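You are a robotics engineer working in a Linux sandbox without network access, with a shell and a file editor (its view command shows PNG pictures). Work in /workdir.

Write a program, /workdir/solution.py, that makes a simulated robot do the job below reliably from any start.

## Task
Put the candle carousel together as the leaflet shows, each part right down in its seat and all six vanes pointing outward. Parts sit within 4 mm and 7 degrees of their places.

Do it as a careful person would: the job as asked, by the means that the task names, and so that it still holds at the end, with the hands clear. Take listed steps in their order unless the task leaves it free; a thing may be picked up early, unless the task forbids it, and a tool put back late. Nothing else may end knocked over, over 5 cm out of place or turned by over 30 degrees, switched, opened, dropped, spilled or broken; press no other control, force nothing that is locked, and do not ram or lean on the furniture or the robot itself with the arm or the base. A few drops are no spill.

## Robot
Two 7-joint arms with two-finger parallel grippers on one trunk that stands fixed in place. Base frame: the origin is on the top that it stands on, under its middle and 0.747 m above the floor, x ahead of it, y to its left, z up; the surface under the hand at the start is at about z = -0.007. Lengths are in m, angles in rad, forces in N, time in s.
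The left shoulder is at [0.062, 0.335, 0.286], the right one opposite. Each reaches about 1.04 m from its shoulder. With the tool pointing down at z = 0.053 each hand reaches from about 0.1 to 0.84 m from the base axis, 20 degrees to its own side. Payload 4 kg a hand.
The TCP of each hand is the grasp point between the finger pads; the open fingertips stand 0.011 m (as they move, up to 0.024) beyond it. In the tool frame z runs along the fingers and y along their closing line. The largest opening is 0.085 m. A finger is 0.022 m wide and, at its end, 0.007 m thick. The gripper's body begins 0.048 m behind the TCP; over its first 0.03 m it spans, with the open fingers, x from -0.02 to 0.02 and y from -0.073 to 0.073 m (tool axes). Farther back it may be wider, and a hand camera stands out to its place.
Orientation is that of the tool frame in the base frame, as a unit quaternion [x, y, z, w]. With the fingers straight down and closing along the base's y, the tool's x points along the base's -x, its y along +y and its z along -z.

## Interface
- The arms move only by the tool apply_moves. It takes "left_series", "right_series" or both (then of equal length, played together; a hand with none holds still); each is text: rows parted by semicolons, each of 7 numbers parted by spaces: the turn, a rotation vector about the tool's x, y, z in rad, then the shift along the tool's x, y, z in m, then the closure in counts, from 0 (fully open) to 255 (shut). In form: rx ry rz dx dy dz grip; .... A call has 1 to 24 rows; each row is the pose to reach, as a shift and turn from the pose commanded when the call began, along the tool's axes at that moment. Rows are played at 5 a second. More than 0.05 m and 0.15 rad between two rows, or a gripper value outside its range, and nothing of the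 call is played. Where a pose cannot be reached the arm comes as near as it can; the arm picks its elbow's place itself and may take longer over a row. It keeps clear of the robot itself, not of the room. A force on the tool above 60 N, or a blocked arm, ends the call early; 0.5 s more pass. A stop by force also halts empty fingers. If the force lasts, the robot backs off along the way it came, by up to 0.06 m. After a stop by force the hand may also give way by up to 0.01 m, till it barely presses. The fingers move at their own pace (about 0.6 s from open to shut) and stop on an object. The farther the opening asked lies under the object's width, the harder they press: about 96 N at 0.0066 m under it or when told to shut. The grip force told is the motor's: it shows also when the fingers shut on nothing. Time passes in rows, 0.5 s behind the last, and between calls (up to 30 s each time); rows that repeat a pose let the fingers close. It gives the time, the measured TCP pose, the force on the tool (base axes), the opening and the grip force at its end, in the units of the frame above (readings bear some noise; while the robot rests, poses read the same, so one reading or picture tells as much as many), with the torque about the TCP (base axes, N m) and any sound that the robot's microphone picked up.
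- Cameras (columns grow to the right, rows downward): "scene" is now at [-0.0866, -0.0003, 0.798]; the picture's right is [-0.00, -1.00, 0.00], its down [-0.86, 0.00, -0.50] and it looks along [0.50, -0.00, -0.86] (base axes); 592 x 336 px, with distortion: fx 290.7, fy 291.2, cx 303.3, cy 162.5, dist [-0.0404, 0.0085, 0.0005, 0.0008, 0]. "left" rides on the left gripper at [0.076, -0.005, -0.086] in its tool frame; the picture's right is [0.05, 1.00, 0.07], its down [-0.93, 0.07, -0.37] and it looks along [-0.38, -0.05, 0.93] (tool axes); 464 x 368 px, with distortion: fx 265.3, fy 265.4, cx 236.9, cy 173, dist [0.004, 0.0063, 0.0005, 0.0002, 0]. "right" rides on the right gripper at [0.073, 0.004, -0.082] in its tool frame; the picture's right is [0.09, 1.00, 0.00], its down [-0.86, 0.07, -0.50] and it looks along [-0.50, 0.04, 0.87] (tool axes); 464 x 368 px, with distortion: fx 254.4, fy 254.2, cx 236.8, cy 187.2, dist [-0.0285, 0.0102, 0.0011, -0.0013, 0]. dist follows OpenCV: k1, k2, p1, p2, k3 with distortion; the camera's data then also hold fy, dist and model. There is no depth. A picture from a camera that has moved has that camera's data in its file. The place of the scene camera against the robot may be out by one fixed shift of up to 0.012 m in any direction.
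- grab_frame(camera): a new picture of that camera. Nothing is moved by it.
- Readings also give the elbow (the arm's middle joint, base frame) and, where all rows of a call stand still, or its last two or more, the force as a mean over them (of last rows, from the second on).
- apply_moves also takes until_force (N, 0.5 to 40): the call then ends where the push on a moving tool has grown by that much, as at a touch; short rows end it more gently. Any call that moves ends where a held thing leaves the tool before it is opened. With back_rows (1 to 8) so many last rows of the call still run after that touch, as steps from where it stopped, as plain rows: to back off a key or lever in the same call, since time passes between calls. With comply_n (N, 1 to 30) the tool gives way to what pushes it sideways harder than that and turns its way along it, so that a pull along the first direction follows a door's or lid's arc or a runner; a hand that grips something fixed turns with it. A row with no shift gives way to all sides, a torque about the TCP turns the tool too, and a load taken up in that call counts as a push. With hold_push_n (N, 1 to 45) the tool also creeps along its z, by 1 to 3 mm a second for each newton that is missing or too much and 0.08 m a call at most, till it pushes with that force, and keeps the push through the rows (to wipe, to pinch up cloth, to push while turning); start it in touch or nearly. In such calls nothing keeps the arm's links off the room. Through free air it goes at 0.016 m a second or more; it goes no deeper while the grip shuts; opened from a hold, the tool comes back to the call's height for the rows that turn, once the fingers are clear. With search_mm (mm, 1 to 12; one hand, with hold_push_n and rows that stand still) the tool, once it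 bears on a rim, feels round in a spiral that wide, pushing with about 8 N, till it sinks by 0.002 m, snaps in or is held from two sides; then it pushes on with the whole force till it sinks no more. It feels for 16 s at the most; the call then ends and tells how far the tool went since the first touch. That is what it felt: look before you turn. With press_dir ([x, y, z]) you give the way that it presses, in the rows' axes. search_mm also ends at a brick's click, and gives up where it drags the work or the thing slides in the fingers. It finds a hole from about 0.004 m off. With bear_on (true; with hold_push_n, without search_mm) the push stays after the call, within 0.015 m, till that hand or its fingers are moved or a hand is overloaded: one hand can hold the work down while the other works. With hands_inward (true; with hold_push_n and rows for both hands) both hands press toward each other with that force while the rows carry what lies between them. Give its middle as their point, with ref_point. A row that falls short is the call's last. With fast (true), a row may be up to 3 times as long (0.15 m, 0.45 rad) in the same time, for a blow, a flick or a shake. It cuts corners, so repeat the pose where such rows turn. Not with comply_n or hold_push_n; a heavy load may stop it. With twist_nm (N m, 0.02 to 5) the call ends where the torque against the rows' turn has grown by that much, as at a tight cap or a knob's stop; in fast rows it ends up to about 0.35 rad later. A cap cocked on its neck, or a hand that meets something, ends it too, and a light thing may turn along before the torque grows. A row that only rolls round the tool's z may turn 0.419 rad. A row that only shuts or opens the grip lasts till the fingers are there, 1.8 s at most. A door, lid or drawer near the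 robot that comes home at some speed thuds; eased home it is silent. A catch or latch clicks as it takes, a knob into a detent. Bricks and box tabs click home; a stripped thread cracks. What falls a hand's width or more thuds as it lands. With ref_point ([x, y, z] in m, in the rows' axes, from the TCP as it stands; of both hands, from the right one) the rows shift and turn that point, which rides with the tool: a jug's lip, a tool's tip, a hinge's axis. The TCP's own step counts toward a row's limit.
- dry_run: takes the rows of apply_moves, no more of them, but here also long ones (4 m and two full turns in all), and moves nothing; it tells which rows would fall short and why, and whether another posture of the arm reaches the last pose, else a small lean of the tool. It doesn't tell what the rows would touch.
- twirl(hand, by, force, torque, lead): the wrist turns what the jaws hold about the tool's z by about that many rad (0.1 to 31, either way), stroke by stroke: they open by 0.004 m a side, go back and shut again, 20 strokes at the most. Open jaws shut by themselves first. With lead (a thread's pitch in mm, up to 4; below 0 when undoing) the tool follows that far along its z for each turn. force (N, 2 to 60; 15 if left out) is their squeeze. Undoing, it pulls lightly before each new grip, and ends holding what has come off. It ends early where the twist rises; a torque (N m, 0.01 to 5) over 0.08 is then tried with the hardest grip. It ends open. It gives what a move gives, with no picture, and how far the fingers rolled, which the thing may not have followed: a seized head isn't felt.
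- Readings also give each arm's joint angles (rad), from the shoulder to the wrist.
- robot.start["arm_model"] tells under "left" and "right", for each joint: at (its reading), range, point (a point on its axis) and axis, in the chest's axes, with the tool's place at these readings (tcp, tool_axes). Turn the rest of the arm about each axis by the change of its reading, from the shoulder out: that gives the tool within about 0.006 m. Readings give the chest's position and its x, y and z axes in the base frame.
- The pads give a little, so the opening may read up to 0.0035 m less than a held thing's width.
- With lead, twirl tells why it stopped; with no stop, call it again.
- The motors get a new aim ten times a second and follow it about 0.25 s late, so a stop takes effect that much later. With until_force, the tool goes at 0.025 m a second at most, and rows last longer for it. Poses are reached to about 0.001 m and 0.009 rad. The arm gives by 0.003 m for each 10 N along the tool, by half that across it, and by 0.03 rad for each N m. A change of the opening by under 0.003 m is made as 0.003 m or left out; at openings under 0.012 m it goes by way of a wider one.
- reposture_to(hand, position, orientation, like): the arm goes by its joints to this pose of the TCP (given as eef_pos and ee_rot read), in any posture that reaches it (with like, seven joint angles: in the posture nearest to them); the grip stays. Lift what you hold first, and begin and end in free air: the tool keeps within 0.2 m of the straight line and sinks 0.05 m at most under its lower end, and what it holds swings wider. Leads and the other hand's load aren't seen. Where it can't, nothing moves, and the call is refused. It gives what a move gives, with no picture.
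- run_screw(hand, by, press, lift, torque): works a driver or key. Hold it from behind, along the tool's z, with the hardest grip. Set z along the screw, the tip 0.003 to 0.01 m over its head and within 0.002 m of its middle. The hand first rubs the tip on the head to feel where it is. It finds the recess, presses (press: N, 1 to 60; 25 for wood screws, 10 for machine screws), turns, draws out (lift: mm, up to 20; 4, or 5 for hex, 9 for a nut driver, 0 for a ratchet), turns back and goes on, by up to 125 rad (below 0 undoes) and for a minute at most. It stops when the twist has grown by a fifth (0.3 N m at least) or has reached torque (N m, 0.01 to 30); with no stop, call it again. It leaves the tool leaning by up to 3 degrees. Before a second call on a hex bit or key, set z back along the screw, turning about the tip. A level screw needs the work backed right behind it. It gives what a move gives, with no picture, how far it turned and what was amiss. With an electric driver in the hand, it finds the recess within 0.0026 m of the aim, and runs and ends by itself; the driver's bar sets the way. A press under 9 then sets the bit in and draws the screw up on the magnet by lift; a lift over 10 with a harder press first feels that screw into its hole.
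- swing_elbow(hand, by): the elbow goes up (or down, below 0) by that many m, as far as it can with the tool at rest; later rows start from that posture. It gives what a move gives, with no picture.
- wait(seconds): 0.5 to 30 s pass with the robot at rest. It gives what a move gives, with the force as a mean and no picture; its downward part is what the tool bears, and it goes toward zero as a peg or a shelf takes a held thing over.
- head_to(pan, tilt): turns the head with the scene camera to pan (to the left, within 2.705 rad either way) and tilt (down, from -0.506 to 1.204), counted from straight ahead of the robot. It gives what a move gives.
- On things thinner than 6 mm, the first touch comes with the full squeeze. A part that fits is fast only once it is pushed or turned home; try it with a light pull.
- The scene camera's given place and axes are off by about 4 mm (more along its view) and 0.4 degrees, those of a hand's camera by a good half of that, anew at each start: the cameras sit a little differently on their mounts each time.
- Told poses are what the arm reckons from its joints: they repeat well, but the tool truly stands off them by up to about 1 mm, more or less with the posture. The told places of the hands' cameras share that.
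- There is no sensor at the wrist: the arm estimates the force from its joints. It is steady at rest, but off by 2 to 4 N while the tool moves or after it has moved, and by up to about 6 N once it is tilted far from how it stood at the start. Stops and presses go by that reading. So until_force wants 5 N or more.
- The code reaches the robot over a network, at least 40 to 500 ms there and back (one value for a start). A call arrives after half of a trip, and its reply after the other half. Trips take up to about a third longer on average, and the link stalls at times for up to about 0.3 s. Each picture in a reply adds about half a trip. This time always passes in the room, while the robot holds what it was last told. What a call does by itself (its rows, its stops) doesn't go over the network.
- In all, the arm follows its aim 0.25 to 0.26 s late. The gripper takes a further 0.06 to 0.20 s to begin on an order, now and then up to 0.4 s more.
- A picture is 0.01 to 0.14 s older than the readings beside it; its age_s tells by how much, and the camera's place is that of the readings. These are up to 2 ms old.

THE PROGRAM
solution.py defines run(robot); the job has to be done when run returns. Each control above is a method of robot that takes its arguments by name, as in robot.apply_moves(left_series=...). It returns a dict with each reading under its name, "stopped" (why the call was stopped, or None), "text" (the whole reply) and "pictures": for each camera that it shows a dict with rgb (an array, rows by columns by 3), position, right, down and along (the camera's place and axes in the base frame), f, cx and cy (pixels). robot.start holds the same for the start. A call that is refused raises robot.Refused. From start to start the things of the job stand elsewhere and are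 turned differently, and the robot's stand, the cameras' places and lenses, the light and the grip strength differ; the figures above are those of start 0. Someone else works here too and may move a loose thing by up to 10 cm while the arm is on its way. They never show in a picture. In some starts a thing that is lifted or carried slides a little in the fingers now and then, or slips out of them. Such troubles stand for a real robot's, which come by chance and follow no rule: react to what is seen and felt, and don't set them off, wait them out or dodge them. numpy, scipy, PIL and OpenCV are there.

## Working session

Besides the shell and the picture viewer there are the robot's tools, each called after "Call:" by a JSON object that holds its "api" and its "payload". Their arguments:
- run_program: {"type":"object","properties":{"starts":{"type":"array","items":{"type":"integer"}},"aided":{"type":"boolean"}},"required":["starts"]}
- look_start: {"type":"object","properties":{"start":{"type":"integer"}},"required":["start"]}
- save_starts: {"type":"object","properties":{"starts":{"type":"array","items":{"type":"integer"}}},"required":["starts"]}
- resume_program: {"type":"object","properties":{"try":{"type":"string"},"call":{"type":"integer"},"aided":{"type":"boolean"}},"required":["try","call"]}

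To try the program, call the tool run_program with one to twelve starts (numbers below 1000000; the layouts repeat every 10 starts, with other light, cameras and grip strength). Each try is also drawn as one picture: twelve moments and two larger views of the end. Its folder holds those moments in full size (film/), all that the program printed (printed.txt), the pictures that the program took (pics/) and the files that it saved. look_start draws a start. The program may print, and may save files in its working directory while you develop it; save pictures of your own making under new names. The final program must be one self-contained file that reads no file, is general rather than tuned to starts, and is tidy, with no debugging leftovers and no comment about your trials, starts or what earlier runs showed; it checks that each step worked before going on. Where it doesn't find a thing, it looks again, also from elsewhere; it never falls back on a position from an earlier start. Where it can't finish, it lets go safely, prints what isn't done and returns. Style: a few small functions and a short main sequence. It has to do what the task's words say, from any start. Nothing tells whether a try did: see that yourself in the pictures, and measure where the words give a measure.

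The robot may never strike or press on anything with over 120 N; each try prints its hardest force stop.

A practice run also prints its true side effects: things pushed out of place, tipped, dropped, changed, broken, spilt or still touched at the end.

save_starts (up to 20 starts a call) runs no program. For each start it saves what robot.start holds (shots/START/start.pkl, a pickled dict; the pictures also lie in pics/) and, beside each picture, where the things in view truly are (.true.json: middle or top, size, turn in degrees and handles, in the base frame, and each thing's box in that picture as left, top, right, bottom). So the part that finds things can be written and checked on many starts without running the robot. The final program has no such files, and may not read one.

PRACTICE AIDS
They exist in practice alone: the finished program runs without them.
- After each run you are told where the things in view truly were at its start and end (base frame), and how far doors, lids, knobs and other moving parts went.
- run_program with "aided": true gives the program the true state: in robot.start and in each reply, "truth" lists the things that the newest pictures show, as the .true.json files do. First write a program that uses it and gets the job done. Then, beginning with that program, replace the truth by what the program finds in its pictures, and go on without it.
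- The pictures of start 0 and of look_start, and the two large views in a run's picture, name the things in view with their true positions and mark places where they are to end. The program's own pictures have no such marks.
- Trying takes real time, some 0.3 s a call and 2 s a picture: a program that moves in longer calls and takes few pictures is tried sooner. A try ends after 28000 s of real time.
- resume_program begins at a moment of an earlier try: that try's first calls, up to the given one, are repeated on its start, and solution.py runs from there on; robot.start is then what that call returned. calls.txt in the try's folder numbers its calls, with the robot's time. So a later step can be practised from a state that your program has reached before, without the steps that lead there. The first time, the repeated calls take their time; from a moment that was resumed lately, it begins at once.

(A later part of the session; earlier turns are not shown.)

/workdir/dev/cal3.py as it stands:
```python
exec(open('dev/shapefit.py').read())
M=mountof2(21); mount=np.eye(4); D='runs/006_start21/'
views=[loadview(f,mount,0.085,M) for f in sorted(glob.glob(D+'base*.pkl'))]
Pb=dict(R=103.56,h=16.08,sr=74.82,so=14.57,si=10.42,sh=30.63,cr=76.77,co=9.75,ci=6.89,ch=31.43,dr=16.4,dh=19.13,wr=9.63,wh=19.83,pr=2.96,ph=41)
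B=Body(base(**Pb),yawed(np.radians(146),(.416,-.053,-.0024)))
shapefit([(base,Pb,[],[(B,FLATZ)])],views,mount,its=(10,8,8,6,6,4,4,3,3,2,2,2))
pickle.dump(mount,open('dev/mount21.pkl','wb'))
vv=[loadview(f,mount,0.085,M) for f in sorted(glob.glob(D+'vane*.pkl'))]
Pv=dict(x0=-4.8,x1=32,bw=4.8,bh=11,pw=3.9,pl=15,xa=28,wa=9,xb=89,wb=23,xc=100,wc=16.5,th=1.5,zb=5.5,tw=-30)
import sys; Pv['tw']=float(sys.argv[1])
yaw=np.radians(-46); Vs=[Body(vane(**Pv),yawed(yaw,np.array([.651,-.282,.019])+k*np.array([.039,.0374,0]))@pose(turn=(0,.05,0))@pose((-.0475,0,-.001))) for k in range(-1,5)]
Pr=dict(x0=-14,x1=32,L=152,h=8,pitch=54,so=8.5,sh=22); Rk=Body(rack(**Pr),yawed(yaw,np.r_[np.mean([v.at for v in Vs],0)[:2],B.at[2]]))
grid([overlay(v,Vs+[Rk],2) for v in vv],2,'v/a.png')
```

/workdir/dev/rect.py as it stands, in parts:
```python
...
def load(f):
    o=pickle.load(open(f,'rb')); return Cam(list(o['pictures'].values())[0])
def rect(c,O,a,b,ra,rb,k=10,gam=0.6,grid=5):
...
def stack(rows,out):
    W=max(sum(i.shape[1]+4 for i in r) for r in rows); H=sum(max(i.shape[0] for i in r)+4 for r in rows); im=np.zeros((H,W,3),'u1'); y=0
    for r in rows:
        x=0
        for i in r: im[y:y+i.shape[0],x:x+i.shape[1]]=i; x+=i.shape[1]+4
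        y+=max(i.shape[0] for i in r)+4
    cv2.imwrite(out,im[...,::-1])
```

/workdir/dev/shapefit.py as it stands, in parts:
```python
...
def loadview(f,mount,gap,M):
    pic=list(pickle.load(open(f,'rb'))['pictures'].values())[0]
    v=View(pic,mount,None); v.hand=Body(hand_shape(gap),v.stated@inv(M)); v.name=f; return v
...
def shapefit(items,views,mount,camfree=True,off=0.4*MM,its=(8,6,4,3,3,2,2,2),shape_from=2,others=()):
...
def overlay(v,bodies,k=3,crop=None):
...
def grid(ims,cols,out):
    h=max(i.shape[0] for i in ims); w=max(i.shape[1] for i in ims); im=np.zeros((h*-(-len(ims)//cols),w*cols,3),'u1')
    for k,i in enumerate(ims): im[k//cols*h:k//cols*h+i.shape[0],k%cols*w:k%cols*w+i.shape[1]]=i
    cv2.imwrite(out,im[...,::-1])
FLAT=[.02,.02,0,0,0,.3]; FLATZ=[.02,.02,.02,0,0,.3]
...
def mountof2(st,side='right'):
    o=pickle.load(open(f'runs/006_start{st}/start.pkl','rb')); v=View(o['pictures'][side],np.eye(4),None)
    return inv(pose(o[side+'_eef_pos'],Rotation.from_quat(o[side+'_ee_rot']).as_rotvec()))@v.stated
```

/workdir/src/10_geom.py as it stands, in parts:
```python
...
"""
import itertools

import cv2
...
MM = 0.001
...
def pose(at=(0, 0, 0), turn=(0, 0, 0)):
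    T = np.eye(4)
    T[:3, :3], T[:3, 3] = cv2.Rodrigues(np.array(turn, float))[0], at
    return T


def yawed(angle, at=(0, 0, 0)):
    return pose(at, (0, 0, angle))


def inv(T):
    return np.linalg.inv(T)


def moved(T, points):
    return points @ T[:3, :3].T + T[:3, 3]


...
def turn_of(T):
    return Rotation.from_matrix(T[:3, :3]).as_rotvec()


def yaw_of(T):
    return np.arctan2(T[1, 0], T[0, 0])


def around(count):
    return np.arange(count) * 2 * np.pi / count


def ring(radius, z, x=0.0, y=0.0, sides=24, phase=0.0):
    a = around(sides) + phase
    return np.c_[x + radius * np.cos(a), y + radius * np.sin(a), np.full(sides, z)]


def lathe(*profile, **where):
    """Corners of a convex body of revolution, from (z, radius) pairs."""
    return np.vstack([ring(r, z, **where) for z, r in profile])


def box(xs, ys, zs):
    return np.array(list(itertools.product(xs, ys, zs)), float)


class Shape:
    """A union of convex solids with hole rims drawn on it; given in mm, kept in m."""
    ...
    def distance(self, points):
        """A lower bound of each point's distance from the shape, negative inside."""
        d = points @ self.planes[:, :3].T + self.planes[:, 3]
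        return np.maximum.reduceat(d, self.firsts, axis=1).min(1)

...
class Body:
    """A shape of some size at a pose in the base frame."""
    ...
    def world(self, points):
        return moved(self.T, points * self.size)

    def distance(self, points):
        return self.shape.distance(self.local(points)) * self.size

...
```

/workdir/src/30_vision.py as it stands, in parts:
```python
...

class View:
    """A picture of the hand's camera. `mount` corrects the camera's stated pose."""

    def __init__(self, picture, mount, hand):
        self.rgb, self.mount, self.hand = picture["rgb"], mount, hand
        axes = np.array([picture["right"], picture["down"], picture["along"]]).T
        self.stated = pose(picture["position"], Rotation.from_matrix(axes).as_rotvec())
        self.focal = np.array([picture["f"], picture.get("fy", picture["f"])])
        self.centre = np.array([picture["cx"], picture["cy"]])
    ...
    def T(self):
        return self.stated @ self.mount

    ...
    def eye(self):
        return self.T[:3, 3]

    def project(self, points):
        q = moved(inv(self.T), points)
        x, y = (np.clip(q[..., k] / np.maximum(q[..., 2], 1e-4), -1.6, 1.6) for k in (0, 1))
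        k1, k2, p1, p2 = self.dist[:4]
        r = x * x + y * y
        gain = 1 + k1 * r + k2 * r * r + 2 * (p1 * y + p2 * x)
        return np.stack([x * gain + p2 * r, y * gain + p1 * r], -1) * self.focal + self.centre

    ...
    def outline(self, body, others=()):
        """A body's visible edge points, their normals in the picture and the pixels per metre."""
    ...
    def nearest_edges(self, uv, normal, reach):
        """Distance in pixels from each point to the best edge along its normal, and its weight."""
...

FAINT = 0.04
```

View /workdir/v/a.png

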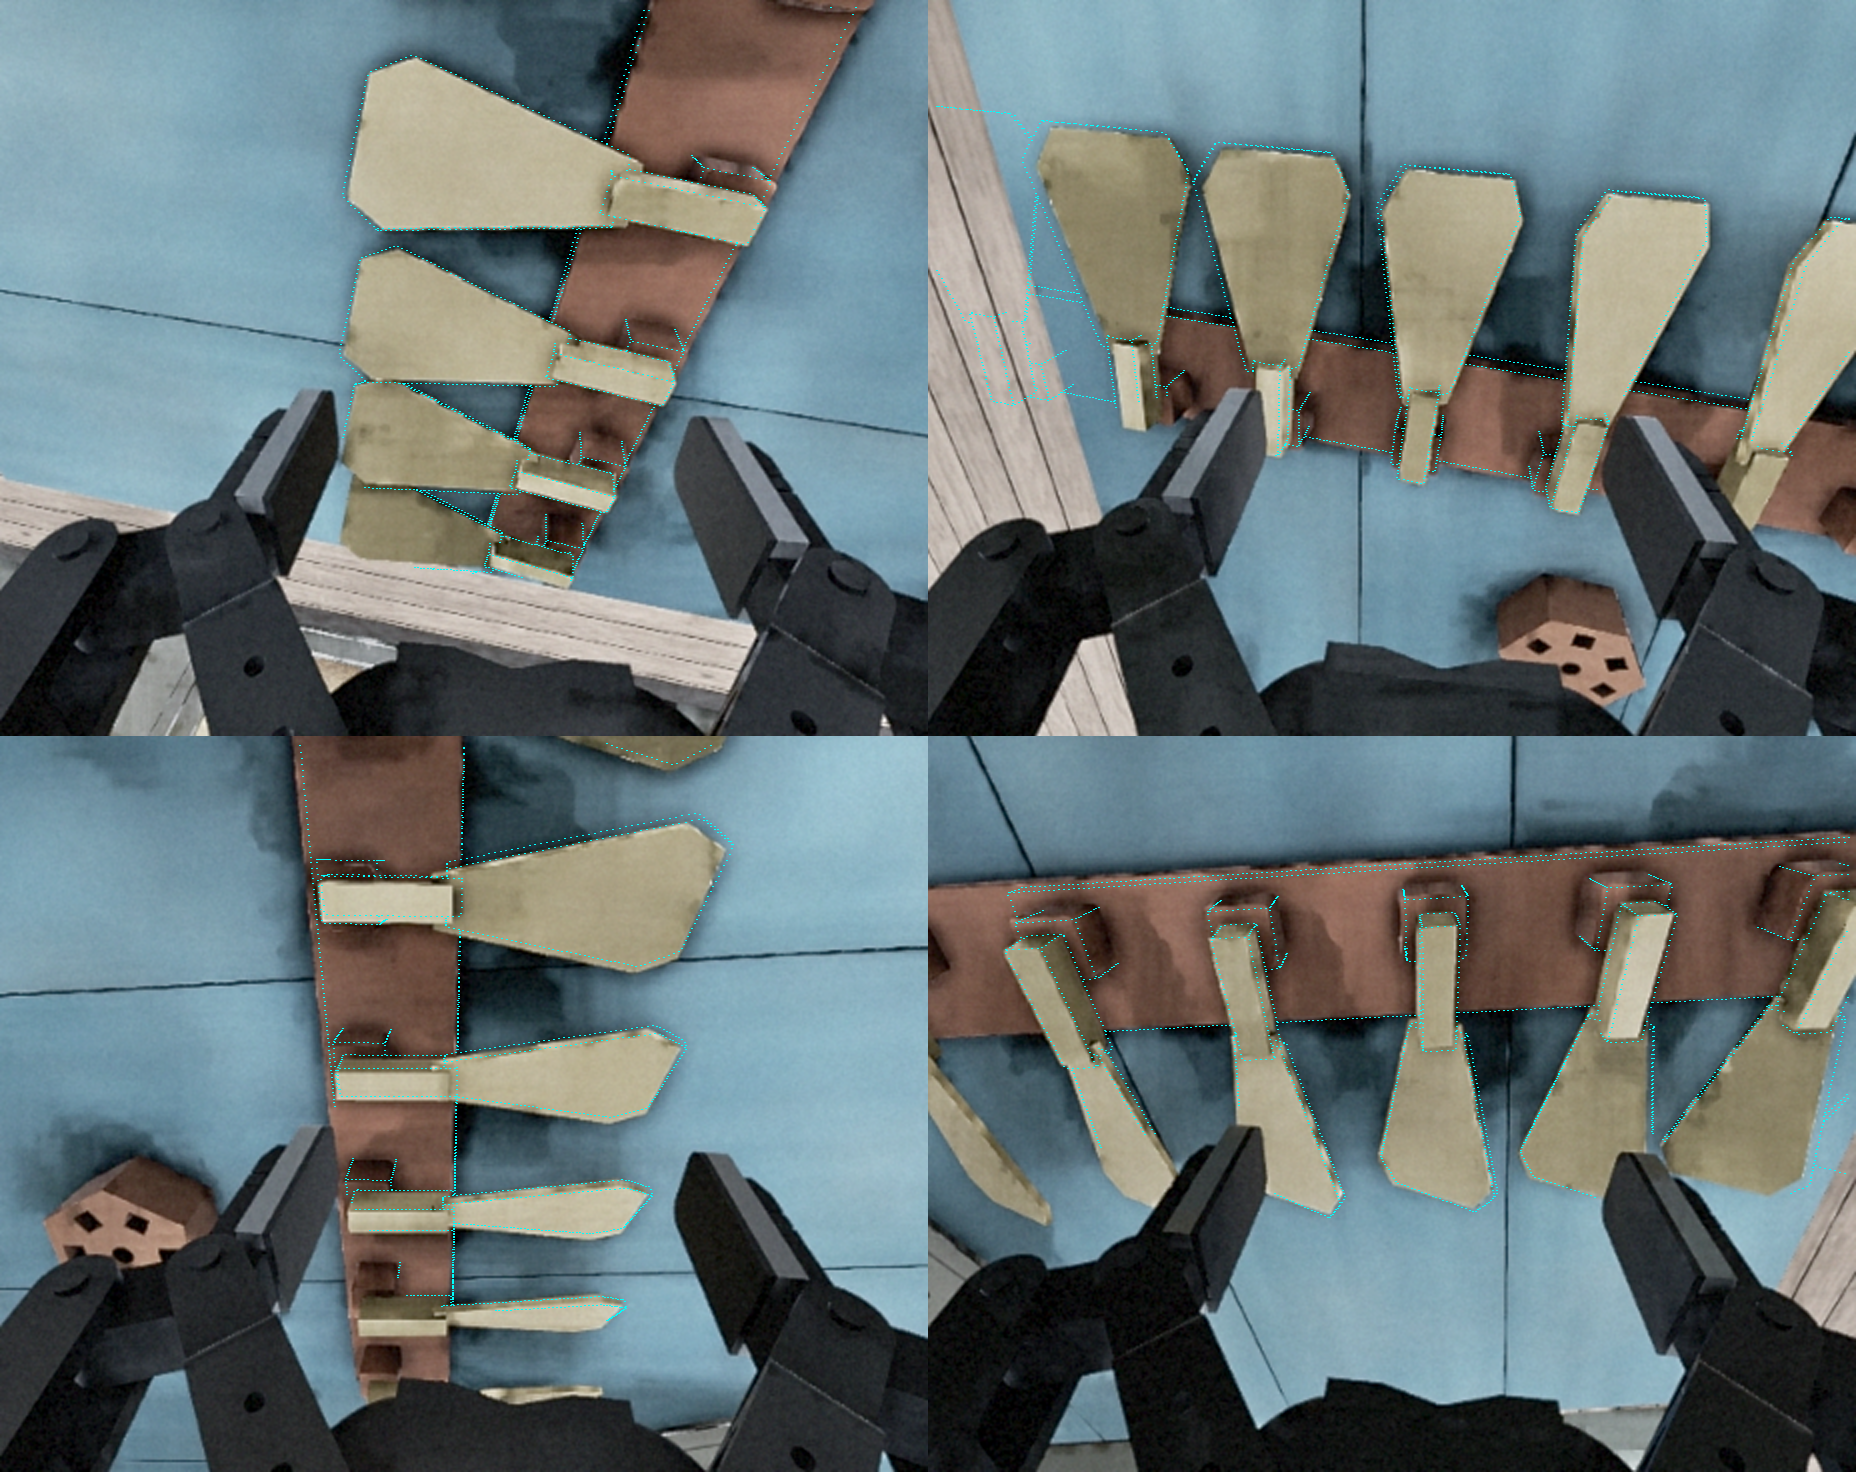

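```bash
cd /workdir && sed -i 's/range(-1,5)/range(-2,4)/; s/^grid.*//' dev/cal3.py && cat >> dev/cal3.py <<'E'
FREE=[.02,.02,.02,.2,.2,.2]
vv+=[loadview(D+f'survey{k}.pkl',mount,0.085,M) for k in (0,1,2)]
shapefit([(vane,Pv,[k for k in Pv if k not in('x0','pw','pl')],[(v,FREE) for v in Vs]),(rack,Pr,list(Pr),[(Rk,FLAT)])],vv,mount,camfree=False,its=(6,6,4,4,4,3,3,3,2,2,2,2))
grid([overlay(v,Vs+[Rk],2) for v in vv[1:5]],2,'v/a.png')
for v in Vs: print((inv(Rk.T)@v.T)[:3,3]/MM)
E
python dev/cal3.py 30
```

```text
median res 0.20693837851285934 mount [-0.6 -0.4  1. ] [ 3.52 -2.53  0.37] f -0.0005417619793877446
offs rms [0.12 0.19 0.18] [0.21 0.24 0.22]
base R=103.56, h=16.08, sr=74.82, so=14.57, si=10.42, sh=30.63, cr=76.77, co=9.75, ci=6.89, ch=31.43, dr=16.40, dh=19.13, wr=9.63, wh=19.83, pr=2.96, ph=41.00
    [415.32 -52.53  -3.06] [145.85  -0.     0.  ]
median res 0.25293612480163574 mount [-0.6 -0.4  1. ] [ 3.52 -2.53  0.37] f -5.379684536795113e-14
offs rms [0.31 0.4  0.27] [0.5  0.59 0.48]
vane x0=-4.80, x1=30.66, bw=4.82, bh=11.07, pw=3.90, pl=15.00, xa=27.92, wa=8.47, xb=88.17, wb=22.07, xc=99.73, wc=16.24, th=1.19, zb=5.60, tw=25.06
    [ 539.53 -322.14   20.21] [-45.94   2.59  -0.37]
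    [ 578.47 -284.86   20.37] [-46.12   2.72  -0.5 ]
    [ 617.2 -247.5   20.4] [-46.08   2.67  -0.29]
    [ 655.87 -210.37   20.48] [-46.07   2.88  -0.36]
    [ 694.64 -173.16   20.44] [-46.11   2.97  -0.24]
    [ 733.09 -136.02   20.27] [-45.79   3.2   -1.46]
rack x0=-15.11, x1=32.58, L=153.65, h=7.18, pitch=53.74, so=8.60, sh=22.19
    [ 636.26 -228.51   -3.06] [-46.13   0.    -0.  ]
[   0.45 -134.62   23.26]
[  0.57 -80.72  23.43]
[  0.48 -26.9   23.46]
[ 0.52 26.71 23.53]
[ 0.56 80.45 23.5 ]
[  0.44 133.91  23.33]
```

View /workdir/v/a.png

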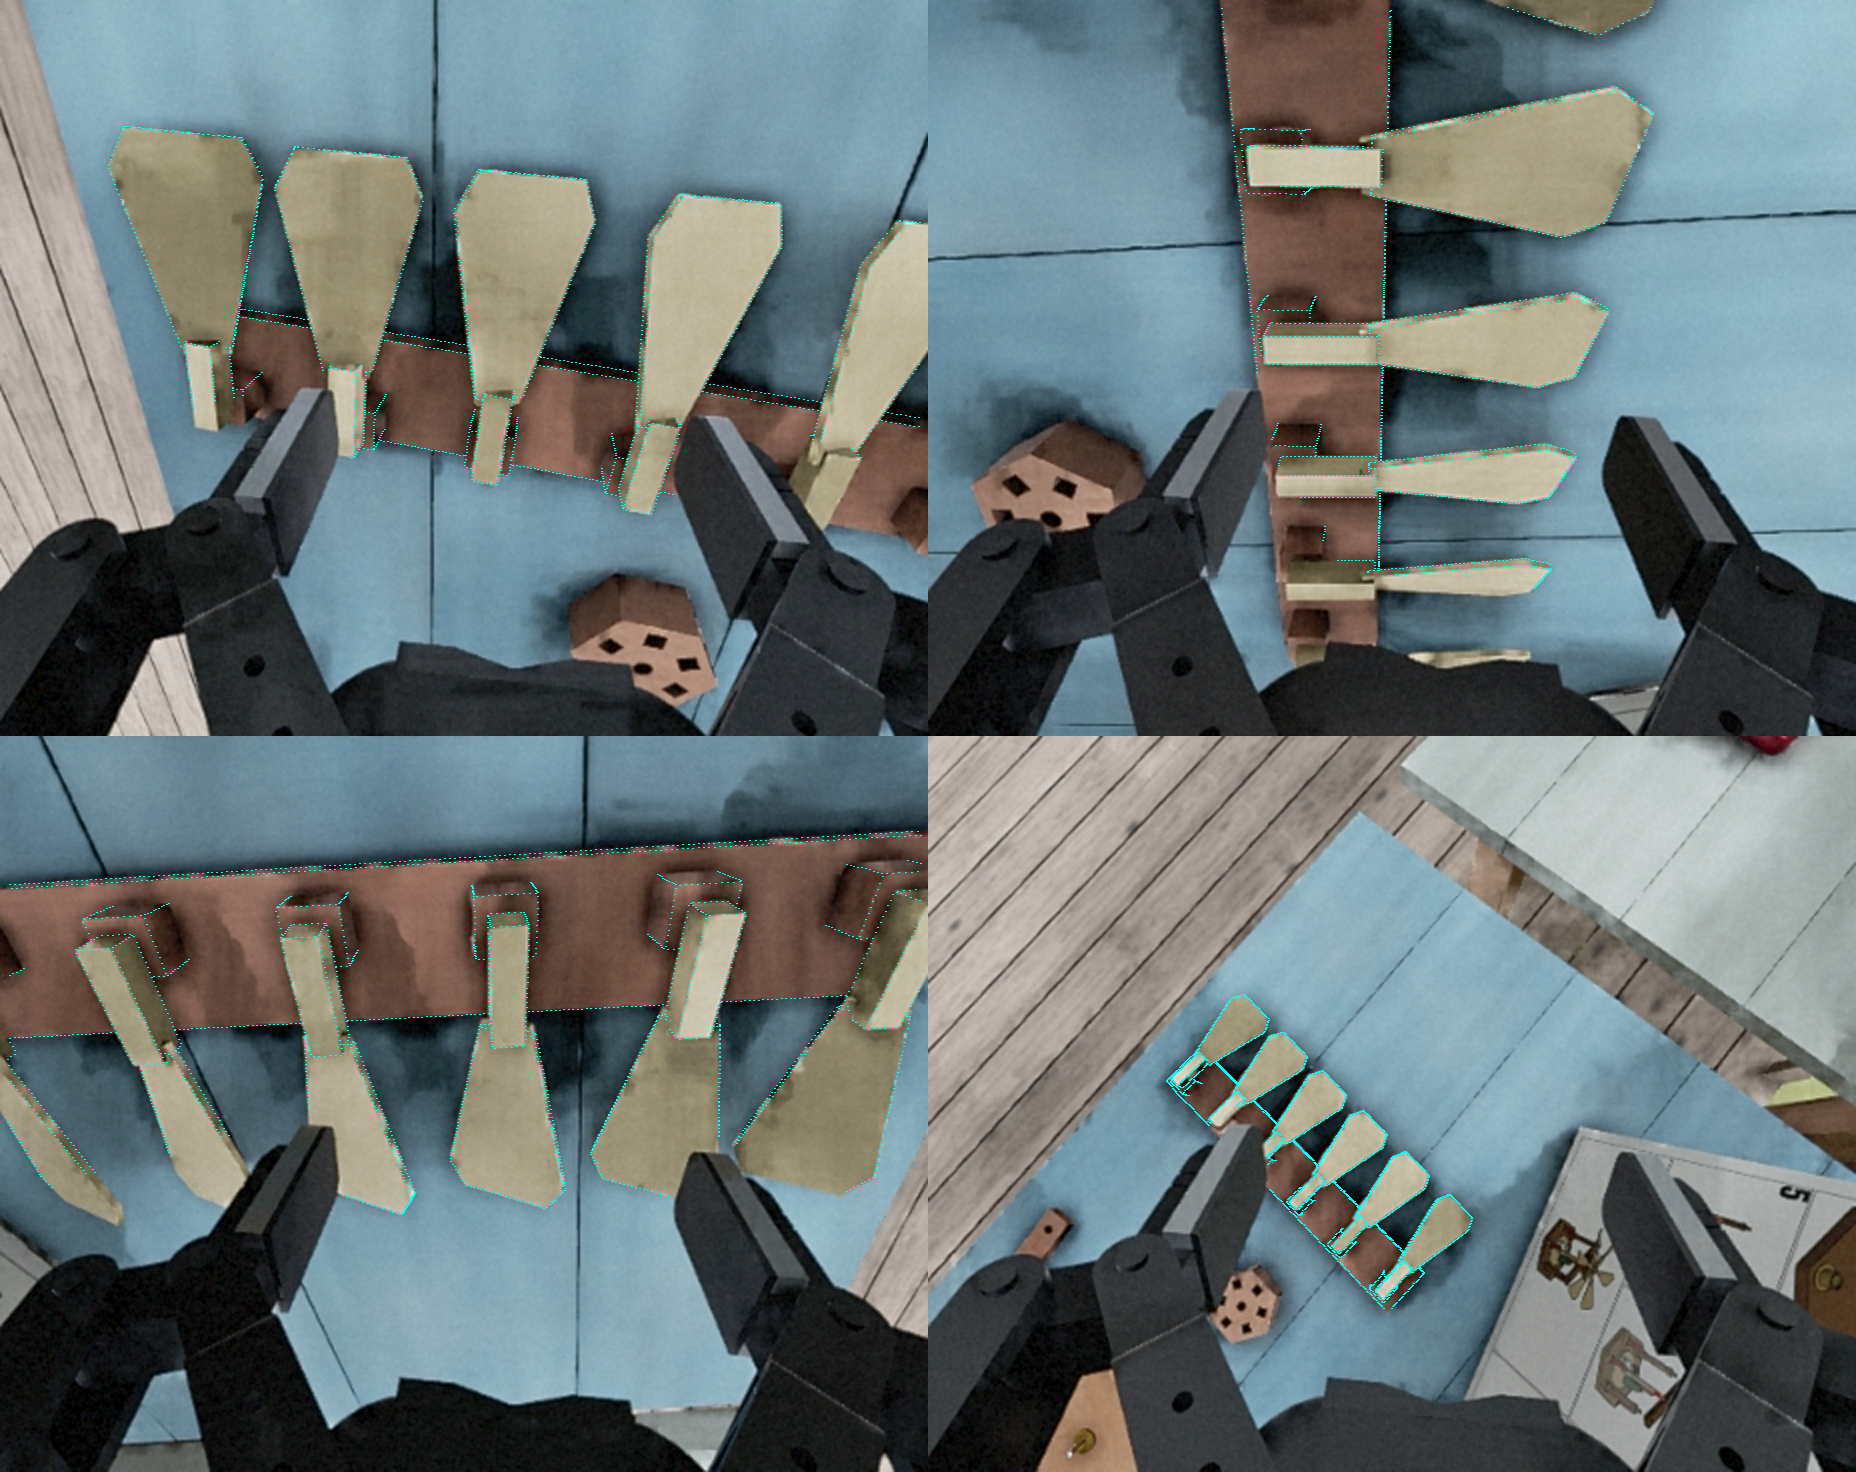

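```bash
cd /workdir
cat > dev/h1.py <<'E'
exec(open('dev/rect.py').read())
ims=[]
for j in range(3):
    f=f'runs/006_start21/hand{j}'; c=load(f+'.pkl'); o=pickle.load(open(f+'.pose','rb')); p=np.array(o['right_eef_pos']); R=Rot.from_quat(o['right_ee_rot']).as_matrix()
    print(o['right_finger_gap'],R.T@(c.p-p))
    ims.append(rect(c,p,R[:,0 if j==0 else 1],R[:,2],(-95,105),(-210,40),3,grid=10))
stack([ims],'v/a.png')
E
python dev/h1.py
```

```text
0.0187 [ 0.03620708 -0.2824864  -0.07119348]
0.0187 [-0.281997  -0.0338028 -0.0701527]
0.0851 [-0.28189573 -0.03380139 -0.07174717]
```

View /workdir/v/a.png

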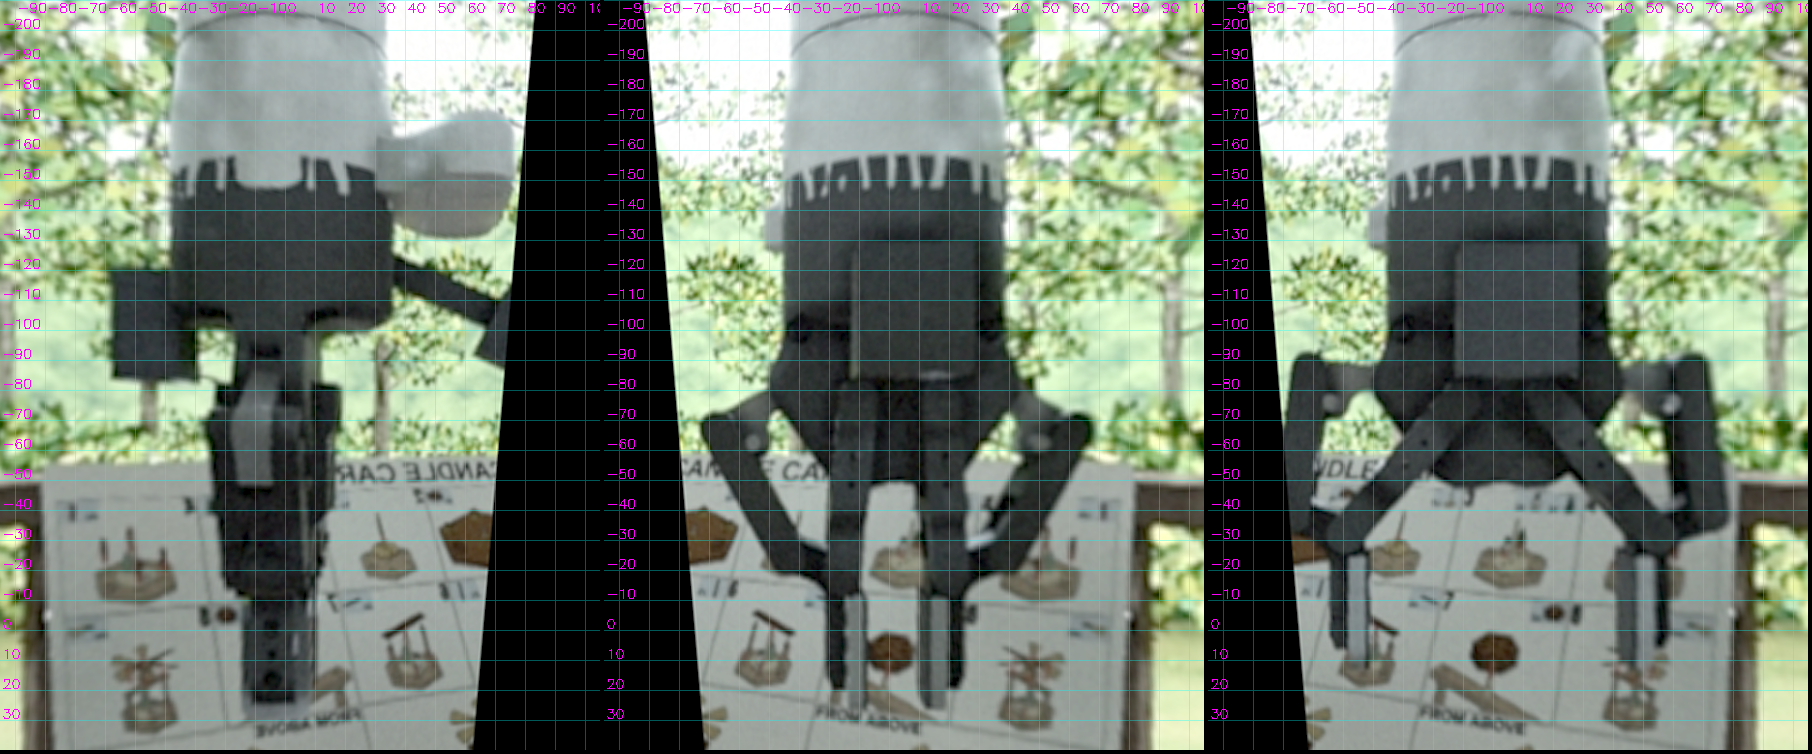

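```bash
cd /workdir && cat > src/20_models.py <<'E'
# ---------------------------------------------------------------- the parts (mm)

SOCKETS = [(74.8, 0), (-74.8, 0)]
CUPS = [(38.39 * a, 66.49 * b) for a in (1, -1) for b in (1, -1)]
PEGS = [(29.9, 0), (-29.9, 0)]
SLOTS = (np.arange(6) - 2.5) * 53.74


def turned(*pieces):
    return [lathe(*profile) for profile in pieces]


def base_shape():
    solids = [lathe((0, 103.56), (16.1, 103.56), sides=6), lathe((14, 9.6), (19.8, 9.6)),
              lathe((14, 3), (40, 3), (41, 2), sides=12)]
    solids += [lathe((14, 14.57), (30.6, 14.57), x=x, y=y) for x, y in SOCKETS]
    solids += [lathe((14, r), (z, r), x=x, y=y) for x, y in CUPS for z, r in ((31.4, 9.75), (19.1, 16.4))]
    return Shape(solids, [ring(10.42, 30.6, *s) for s in SOCKETS] + [ring(6.9, 31.4, *c) for c in CUPS])


def hub_shape():
    hole = ring(4.15 * 2 ** 0.5, 24.8, x=19.18, sides=4, phase=np.pi / 4)
    return Shape([lathe((0, 32.1), (24.8, 32.1), sides=6, phase=np.pi / 6)],
                 [ring(4.08, 24.8, sides=16)] + [moved(yawed(a), hole) for a in around(6)])


def vane_shape():
    blade = np.vstack([box([x], (-w, w), (-1.2, 1.2)) for x, w in ((27.9, 8.5), (88.2, 22.1), (99.7, 16.2))])
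    return Shape([box((-4.8, 30.7), (-4.8, 4.8), (0, 11.1)), box((-3.9, 3.9), (-3.9, 3.9), (-15, 2)),
                  moved(pose((0, 0, 5.6), (0.437, 0, 0)), blade)])


SHAPES = {
    "base": base_shape(), "hub": hub_shape(), "vane": vane_shape(),
    "turntable": Shape([lathe((0, 48), (8.2, 48), sides=48)]
                       + [lathe((6, 3), (16, 3), (17.2, 2), x=x, sides=12) for x, _ in PEGS]
                       + turned([(6, 7.3), (28.5, 7.3), (33.5, 5.6)], [(28, 5.6), (135, 5.6)],
                                [(133, 3.45), (150, 3.45), (152, 2.2)])),
    "fir": Shape(turned([(0, 12), (13, 12)], [(12, 13.4), (25.5, 6.8)], [(25, 10.6), (39, 4.5)],
                        [(38.5, 8.8), (59.5, 0.3)])),
    "snowman": Shape(turned([(0, 12.3), (12.5, 12.3)], [(12, 4), (15.5, 8.6), (20.5, 11.4), (26.5, 11.4), (31.5, 8.6), (35, 4)],
                            [(34, 4), (38, 7.5), (41.5, 8.2), (47, 6.2)], [(46.5, 9), (48, 9)], [(47, 5.7), (56.7, 5.7)])),
    "candle": Shape(turned([(0, 5.8), (1, 6.4), (62, 6.4), (65, 4), (66.5, 0.5)])),
    "post": Shape(turned([(0, 7.8), (2, 9.3), (23, 9.3), (27.5, 6.6)], [(27, 6.6), (32, 8.6), (37.5, 6.3)],
                         [(37, 6.3), (65, 7.9), (80, 7.7), (99, 5.8)], [(98.5, 5.8), (105, 8.2), (114.5, 8.3)],
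                         [(113, 3.35), (127, 3.35), (128.6, 2.2)])),
    "beam": Shape([box((-90.2, 90.2), (-12.5, 12.5), (0, 11.1))],
                  [ring(6.3, 11.1)] + [ring(4.12, 11.1, *s, sides=16) for s in SOCKETS]),
    "rack": Shape([box((-15.1, 32.6), (-153.6, 153.6), (0, 7.2))]
                  + [box((-8.6, 8.6), (y - 8.6, y + 8.6), (5, 22.2)) for y in SLOTS]),
}


def fingertip(gap):
    """How far the fingertips stand beyond the TCP at this opening."""
    return (24 - 13 * (gap / 0.085) ** 2) * MM


@functools.lru_cache(None)
def hand_shape(gap_mm):
    g, tip = gap_mm / 2, fingertip(gap_mm * MM) / MM
    pad = np.vstack([box((-11.5, 11.5), (g, g + 7), (tip - 39, tip)), box((-8, 8), [g + 14], (tip - 39, tip - 5))])
    links = np.vstack([box((-19, 19), (g, g + 15), [tip - 38]), box((-8, 8), [g + 32], [tip - 43]),
                       box((-8, 8), [64 + g / 4], (-60, -92)), box((-20, 20), (4, 22), [-85])])
    palm = np.vstack([box((-16, 16), (-24, 24), [-47]), box((-20, 20), (-43, 43), (-75, -100))])
    return Shape([s * [1, side, 1] for s in (pad, links) for side in (1, -1)]
                 + [palm, lathe((-97, 40), (-330, 50), sides=12), box((-60, -25), (-20, 20), (-82, -122))])
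E
python - <<'E'
import re
s=open('/workdir/src/10_geom.py').read()
s=s.replace("import itertools\n","import functools\nimport itertools\n")
open('/workdir/src/10_geom.py','w').write(s)
s=open('/workdir/src/30_vision.py').read()
s=s.replace("\n\nFAINT = 0.04\n","\n").replace("class View:","FAINT = 0.04\n\n\nclass View:")
s+='''
def fit(body, views, play, others=(), axes=None, reaches=(6, 4, 3, 2, 2), calibrate=False):
    """Moves the body until its outline lies on the edges in the views; gives the share that does.

    `play` tells how far it may be off: three shifts (mm) and three turns (degrees) in the frame
    `axes`. With `calibrate`, its size and the camera's mount are fitted as well.
    """
    axes = pose(body.at) if axes is None else axes
    spread = 1e-8 + np.r_[np.multiply(play[:3], MM), np.radians(play[3:]),
                          calibrate * np.array([0.05] + [3 * MM] * 3 + [0.006] * 3),
                          [0.3 * MM * (len(views) > 1)] * (3 * len(views))]
    state = np.zeros(len(spread))
    for reach in reaches:
        matrix, pull, support = np.diag(spread ** -2), -state / spread ** 2, [[0]]
        for k, view in enumerate(views):
            points, normal, gain = view.outline(body, others)
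            if len(points) < 8:
                continue
            wobble = slice(13 + 3 * k, 16 + 3 * k)
            miss, weight = view.nearest_edges(view.project(points + state[wobble]), normal, reach)
            weight = weight / (1 + (miss / (0.4 * reach)) ** 2) ** 2
            g = np.einsum("nkj,nj->nk", gain, normal)
            J = np.zeros((len(miss), len(spread)))
            J[:, :3], J[:, 3:6] = g @ axes[:3, :3], np.cross(points - axes[:3, 3], g) @ axes[:3, :3]
            J[:, 6], J[:, wobble] = ((points - body.at) * g).sum(1), g
            J[:, 7:10], J[:, 10:13] = -g @ view.T[:3, :3], np.cross(g, points - view.eye) @ view.T[:3, :3]
            matrix, pull = matrix + J.T @ (J * weight[:, None]), pull + J.T @ (weight * miss)
            support.append(weight)
        step = np.linalg.solve(matrix, pull)
        state += step
        body.T = axes @ pose(step[:3], step[3:6]) @ inv(axes) @ body.T
        if calibrate:
            body.size *= 1 + step[6]
            views[0].mount[:] = views[0].mount @ pose(step[7:10], step[10:13])
    return np.concatenate(support).mean()
'''
open('/workdir/src/30_vision.py','w').write(s)
E
cat > dev/d.py <<'E'
import glob,pickle,time,sys,os
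exec(open('dev/shapefit.py').read())
for f in sorted(glob.glob('src/*.py')): exec(compile(open(f).read(),f,'exec'))
NAMES={'carousel base':'base','turntable':'turntable','toy fir':'fir','toy snowman':'snowman','turned post':'post','cross beam':'beam','small candle':'candle','vane hub':'hub','vane':'vane'}
def loadview(f,mount,gap,M):
    pic=list(pickle.load(open(f,'rb'))['pictures'].values())[0]
    v=View(pic,mount,None); v.hand=Body(hand_shape(round(gap/MM)),v.stated@inv(M)); v.name=f; return v
def data(st):
    D=f'runs/006_start{st}/'; M=mountof2(st); mount=np.eye(4); o=pickle.load(open(D+'start.pkl','rb'))
    get=lambda n:[loadview(f,mount,0.085,M) for f in sorted(glob.glob(D+n+'*.pkl'))]
    bodies=[Body(SHAPES[NAMES[t['name']]],yawed(np.radians(t['yaw']),[*t['centre'][:2],t['foot_top_z'][0]]),1.0,NAMES[t['name']]) for t in o['truth'] if t['name'] in NAMES and t['name']!='vane']
    return get,mount,bodies,o['truth']
E
cat > dev/cal4.py <<'E'
exec(open('dev/d.py').read())
out={}; ims=[]
for st in range(20,30):
    get,mount,bodies,truth=data(st); B=bodies[0]; t0=B.T.copy(); V=get('base'); t=time.time()
    q=fit(B,V,(20,20,10,0,0,10),reaches=(14,12,10,8,6,4,3,2,2),calibrate=True)
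    print(st,round(q,2),round(B.size,4),truth[0]['size'][1]/.18,(B.at-t0[:3,3])/MM,mount[:3,3]/MM,turn_of(mount)*1000,round(time.time()-t,1))
    out[st]=(mount,B.size,B.T)
pickle.dump(out,open('dev/cal.pkl','wb'))
E
python dev/cal4.py
```

```text
20 0.65 0.9636 0.961111111111111 [ 1.49  0.68 -1.32] [ 0.62  2.02 -0.73] [2.14 4.25 1.41] 0.3
21 0.68 0.9985 1.0 [-0.68  0.45 -0.86] [-0.45 -0.43  1.03] [ 3.34 -3.07  0.99] 0.3
22 0.58 0.9627 0.961111111111111 [0.09 0.27 0.11] [-0.06 -0.2   4.37] [-1.96  1.    1.82] 0.3
23 0.68 1.0289 1.027777777777778 [0.43 0.05 0.79] [-0.72 -0.14  2.34] [ 1.3  -2.61 -2.1 ] 0.3
24 0.65 0.9967 0.9944444444444445 [0.02 0.27 0.06] [ 2.19 -0.53 -0.  ] [2.26 1.31 1.42] 0.4
25 0.67 1.0211 1.0166666666666666 [ 0.16 -0.09 -0.35] [ 1.31 -0.03  1.71] [-1.55  1.57 -2.76] 0.4
26 0.66 0.987 0.9888888888888889 [-1.42  0.5   0.09] [0.26 1.06 0.74] [1.49 0.13 4.69] 0.5
27 0.66 0.984 0.9833333333333333 [ 0.48 -0.16  0.24] [0.13 0.63 1.53] [-1.4   5.02 -3.28] 0.4
28 0.68 1.0152 1.0166666666666666 [0.49 1.45 0.92] [0.96 0.03 4.8 ] [-3.75 -1.12  4.95] 0.4
29 0.67 1.0038 1.0 [ 0.02  0.2  -0.45] [-0.04  0.31  1.6 ] [ 3.29 -1.87 -1.54] 0.3
```

```bash
cd /workdir && cat > dev/rest.py <<'E'
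exec(open('dev/d.py').read())
for n in ('vane','turntable','fir','snowman','post','candle','hub','beam'):
    s=SHAPES[n]; P=np.random.default_rng(0).uniform(s.corners.min(0),s.corners.max(0),(60000,3)); c=P[s.distance(P)<0].mean(0); h=ConvexHull(s.corners)
    d=-(h.equations[:,:3]@c+h.equations[:,3]); foot=c+d[:,None]*h.equations[:,:3]; ok=(foot@h.equations[:,:3].T+h.equations[:,3]).max(1)<1e-7
    print(n,c/MM); seen=set()
    for e,dd in zip(h.equations[ok],d[ok]):
        k=tuple(e.round(3)) if n=='vane' else (round(e[2],2),round(e[3],3))
        if k not in seen: seen.add(k); print('   ',e[:3].round(3),round(e[3]/MM,1),'com h',round(dd/MM,1),'tilt',round(np.degrees(np.arccos(-e[2]))))
E
python dev/rest.py
```

```text
vane [43.   -0.06  4.44]
    [ 0.2   0.41 -0.89] -15.7 com h 11.3 tilt 27
    [ 0.08 -0.42  0.9 ] -14.6 com h 7.0 tilt 155
    [-0.16  0.98 -0.07] -5.5 com h 12.6 tilt 86
    [ 1. -0.  0.] -99.7 com h 56.7 tilt 90
    [-1. -0.  0.] -4.8 com h 47.8 tilt 90
turntable [-0.48  0.45 17.11]
    [-0.79 -0.53  0.3 ] -48.2 com h 42.9 tilt 107
    [ 0.  0. -1.] 0.0 com h 17.1 tilt 0
    [-0.  0.  1.] -152.0 com h 134.9 tilt 180
fir [-0.   -0.02 18.64]
    [-0.98 -0.13  0.17] -15.1 com h 12.0 tilt 100
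    [ 0.  0. -1.] -0.0 com h 18.6 tilt 0
    [-0.  0.  1.] -59.5 com h 40.9 tilt 180
snowman [ 0.04 -0.05 21.29]
    [ 0.79 -0.61  0.06] -13.0 com h 11.6 tilt 94
    [ 0.  0. -1.] 0.0 com h 21.3 tilt 0
    [ 0. -0.  1.] -56.7 com h 35.4 tilt 180
post [ 0.03 -0.02 54.16]
    [ 0.92 -0.38  0.01] -9.5 com h 8.8 tilt 91
    [-0. -0. -1.] -0.0 com h 54.2 tilt 0
    [-0.  0.  1.] -128.6 com h 74.4 tilt 180
candle [ 0.02 -0.03 32.07]
    [ 0.99 -0.13  0.  ] -6.3 com h 6.3 tilt 90
    [ 0.  0. -1.] 0.0 com h 32.1 tilt 0
    [-0.  0.  1.] -66.5 com h 34.4 tilt 180
hub [ 0.11 -0.08 12.36]
    [ 1.  0. -0.] -27.8 com h 27.7 tilt 90
    [-0. -0. -1.] 0.0 com h 12.4 tilt 0
    [0. 0. 1.] -24.8 com h 12.4 tilt 180
beam [ 0.37 -0.06  5.53]
    [-0. -0. -1.] -0.0 com h 5.5 tilt 0
    [ 0. -1.  0.] -12.5 com h 12.4 tilt 90
    [ 1. -0. -0.] -90.2 com h 89.8 tilt 90
    [-0. -0.  1.] -11.1 com h 5.6 tilt 180
```

```bash
cd /workdir && cat > dev/cal5.py <<'E'
exec(open('dev/d.py').read())
cal=pickle.load(open('dev/cal.pkl','rb')); ims=[]
def vane2(x0,x1,bw,bh,px,pw,py,pl,xa,wa,xb,wb,xc,wc,th,zb,tw):
    blade=np.array([[x,s*w,t*th] for x,w in((xa,wa),(xb,wb),(xc,wc)) for s in(1,-1) for t in(1,-1)])
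    return Shape([box((x0,x1),(-bw,bw),(0,bh)),box((px-pw,px+pw),(-py,py),(-pl,2)),moved(pose((0,0,zb),(np.radians(tw),0,0)),blade)])
for st in (22,24,25,28):
    get,mount,bodies,truth=data(st); mount[:],size,BT=cal[st]; V=get('vane'); t=max(truth,key=lambda t:t['tilt'])
    R=pose(turn=Rotation.align_vectors([[0,0,-1]],[[.2,.41,-.89]])[0].as_rotvec()); R=yawed(np.radians(t['yaw'])-yaw_of(R))@R
    b=Body(SHAPES['vane'],pose(t['centre'])@R@pose((-.0475*size,0,0)),size)
    print(fit(b,V,(5,5,5,5,5,5)), b.world(b.shape.corners)[:,2].min()-BT[2,3])
    P=dict(x0=-4.80, x1=30.66, bw=4.82, bh=11.07,px=0, pw=3.90,py=3.9, pl=15.00, xa=27.92, wa=8.47, xb=88.17, wb=22.07, xc=99.73, wc=16.24, th=1.19, zb=5.60, tw=25.06)
    shapefit([(vane2,P,[k for k in P if k!='x0'],[(b,[.02,.02,.02,.2,.2,.2])])],V,mount,camfree=False,its=(4,4,3,3,3,2,2,2))
    ims+=[overlay(v,[b],3,crop=(480,480)) for v in V]
grid(ims[:12],4,'v/a.png')
E
python dev/cal5.py
```

```text
0.6380192580537064 0.0007178260062032154
median res 0.16841551661491394 mount [-0.06 -0.2   4.37] [-1.96  1.    1.82] f 3.3919746305915685e-15
offs rms [0.14 0.1  0.12] [0.19 0.17 0.19]
vane2 x0=-4.80, x1=30.53, bw=4.86, bh=11.55, px=0.03, pw=4.03, py=3.84, pl=14.55, xa=28.05, wa=8.68, xb=88.03, wb=22.26, xc=99.75, wc=16.34, th=1.12, zb=5.82, tw=25.13
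    [ 694.68 -387.52    9.32] [ 35.07  11.09 -25.14]
0.6354350316422401 -0.000489767178320286
median res 0.1564253866672516 mount [ 2.19 -0.53 -0.  ] [2.26 1.31 1.42] f 1.1400625525798372e-15
offs rms [0.18 0.12 0.11] [0.3  0.18 0.17]
vane2 x0=-4.80, x1=30.44, bw=4.61, bh=11.43, px=-0.05, pw=3.77, py=3.96, pl=14.64, xa=27.51, wa=8.40, xb=87.98, wb=22.12, xc=99.50, wc=16.27, th=1.25, zb=5.52, tw=24.20
    [ 862.25 -193.65    7.53] [-76.04  11.33 -24.28]
0.642747940266791 0.0004386571725716118
median res 0.1945863962173462 mount [ 1.31 -0.03  1.71] [-1.55  1.57 -2.76] f 1.1742839657342866e-15
offs rms [0.15 0.03 0.14] [0.18 0.04 0.18]
vane2 x0=-4.80, x1=30.49, bw=4.78, bh=11.36, px=0.00, pw=3.87, py=3.86, pl=14.52, xa=27.49, wa=8.46, xb=88.34, wb=22.05, xc=99.70, wc=16.31, th=1.14, zb=5.65, tw=24.92
    [ 722.12 -216.42    7.94] [-20.27  11.12 -25.13]
0.5989636019185767 0.000154990734731646
median res 0.21883563697338104 mount [0.96 0.03 4.8 ] [-3.75 -1.12  4.95] f 4.23587763731969e-15
offs rms [0.08 0.12 0.06] [0.13 0.17 0.11]
vane2 x0=-4.80, x1=30.40, bw=4.83, bh=11.20, px=-0.11, pw=3.83, py=3.82, pl=14.70, xa=28.09, wa=8.54, xb=88.14, wb=22.12, xc=99.59, wc=16.20, th=1.29, zb=5.56, tw=24.76
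    [ 804.31 -224.61    7.04] [-28.49  11.26 -24.73]
```

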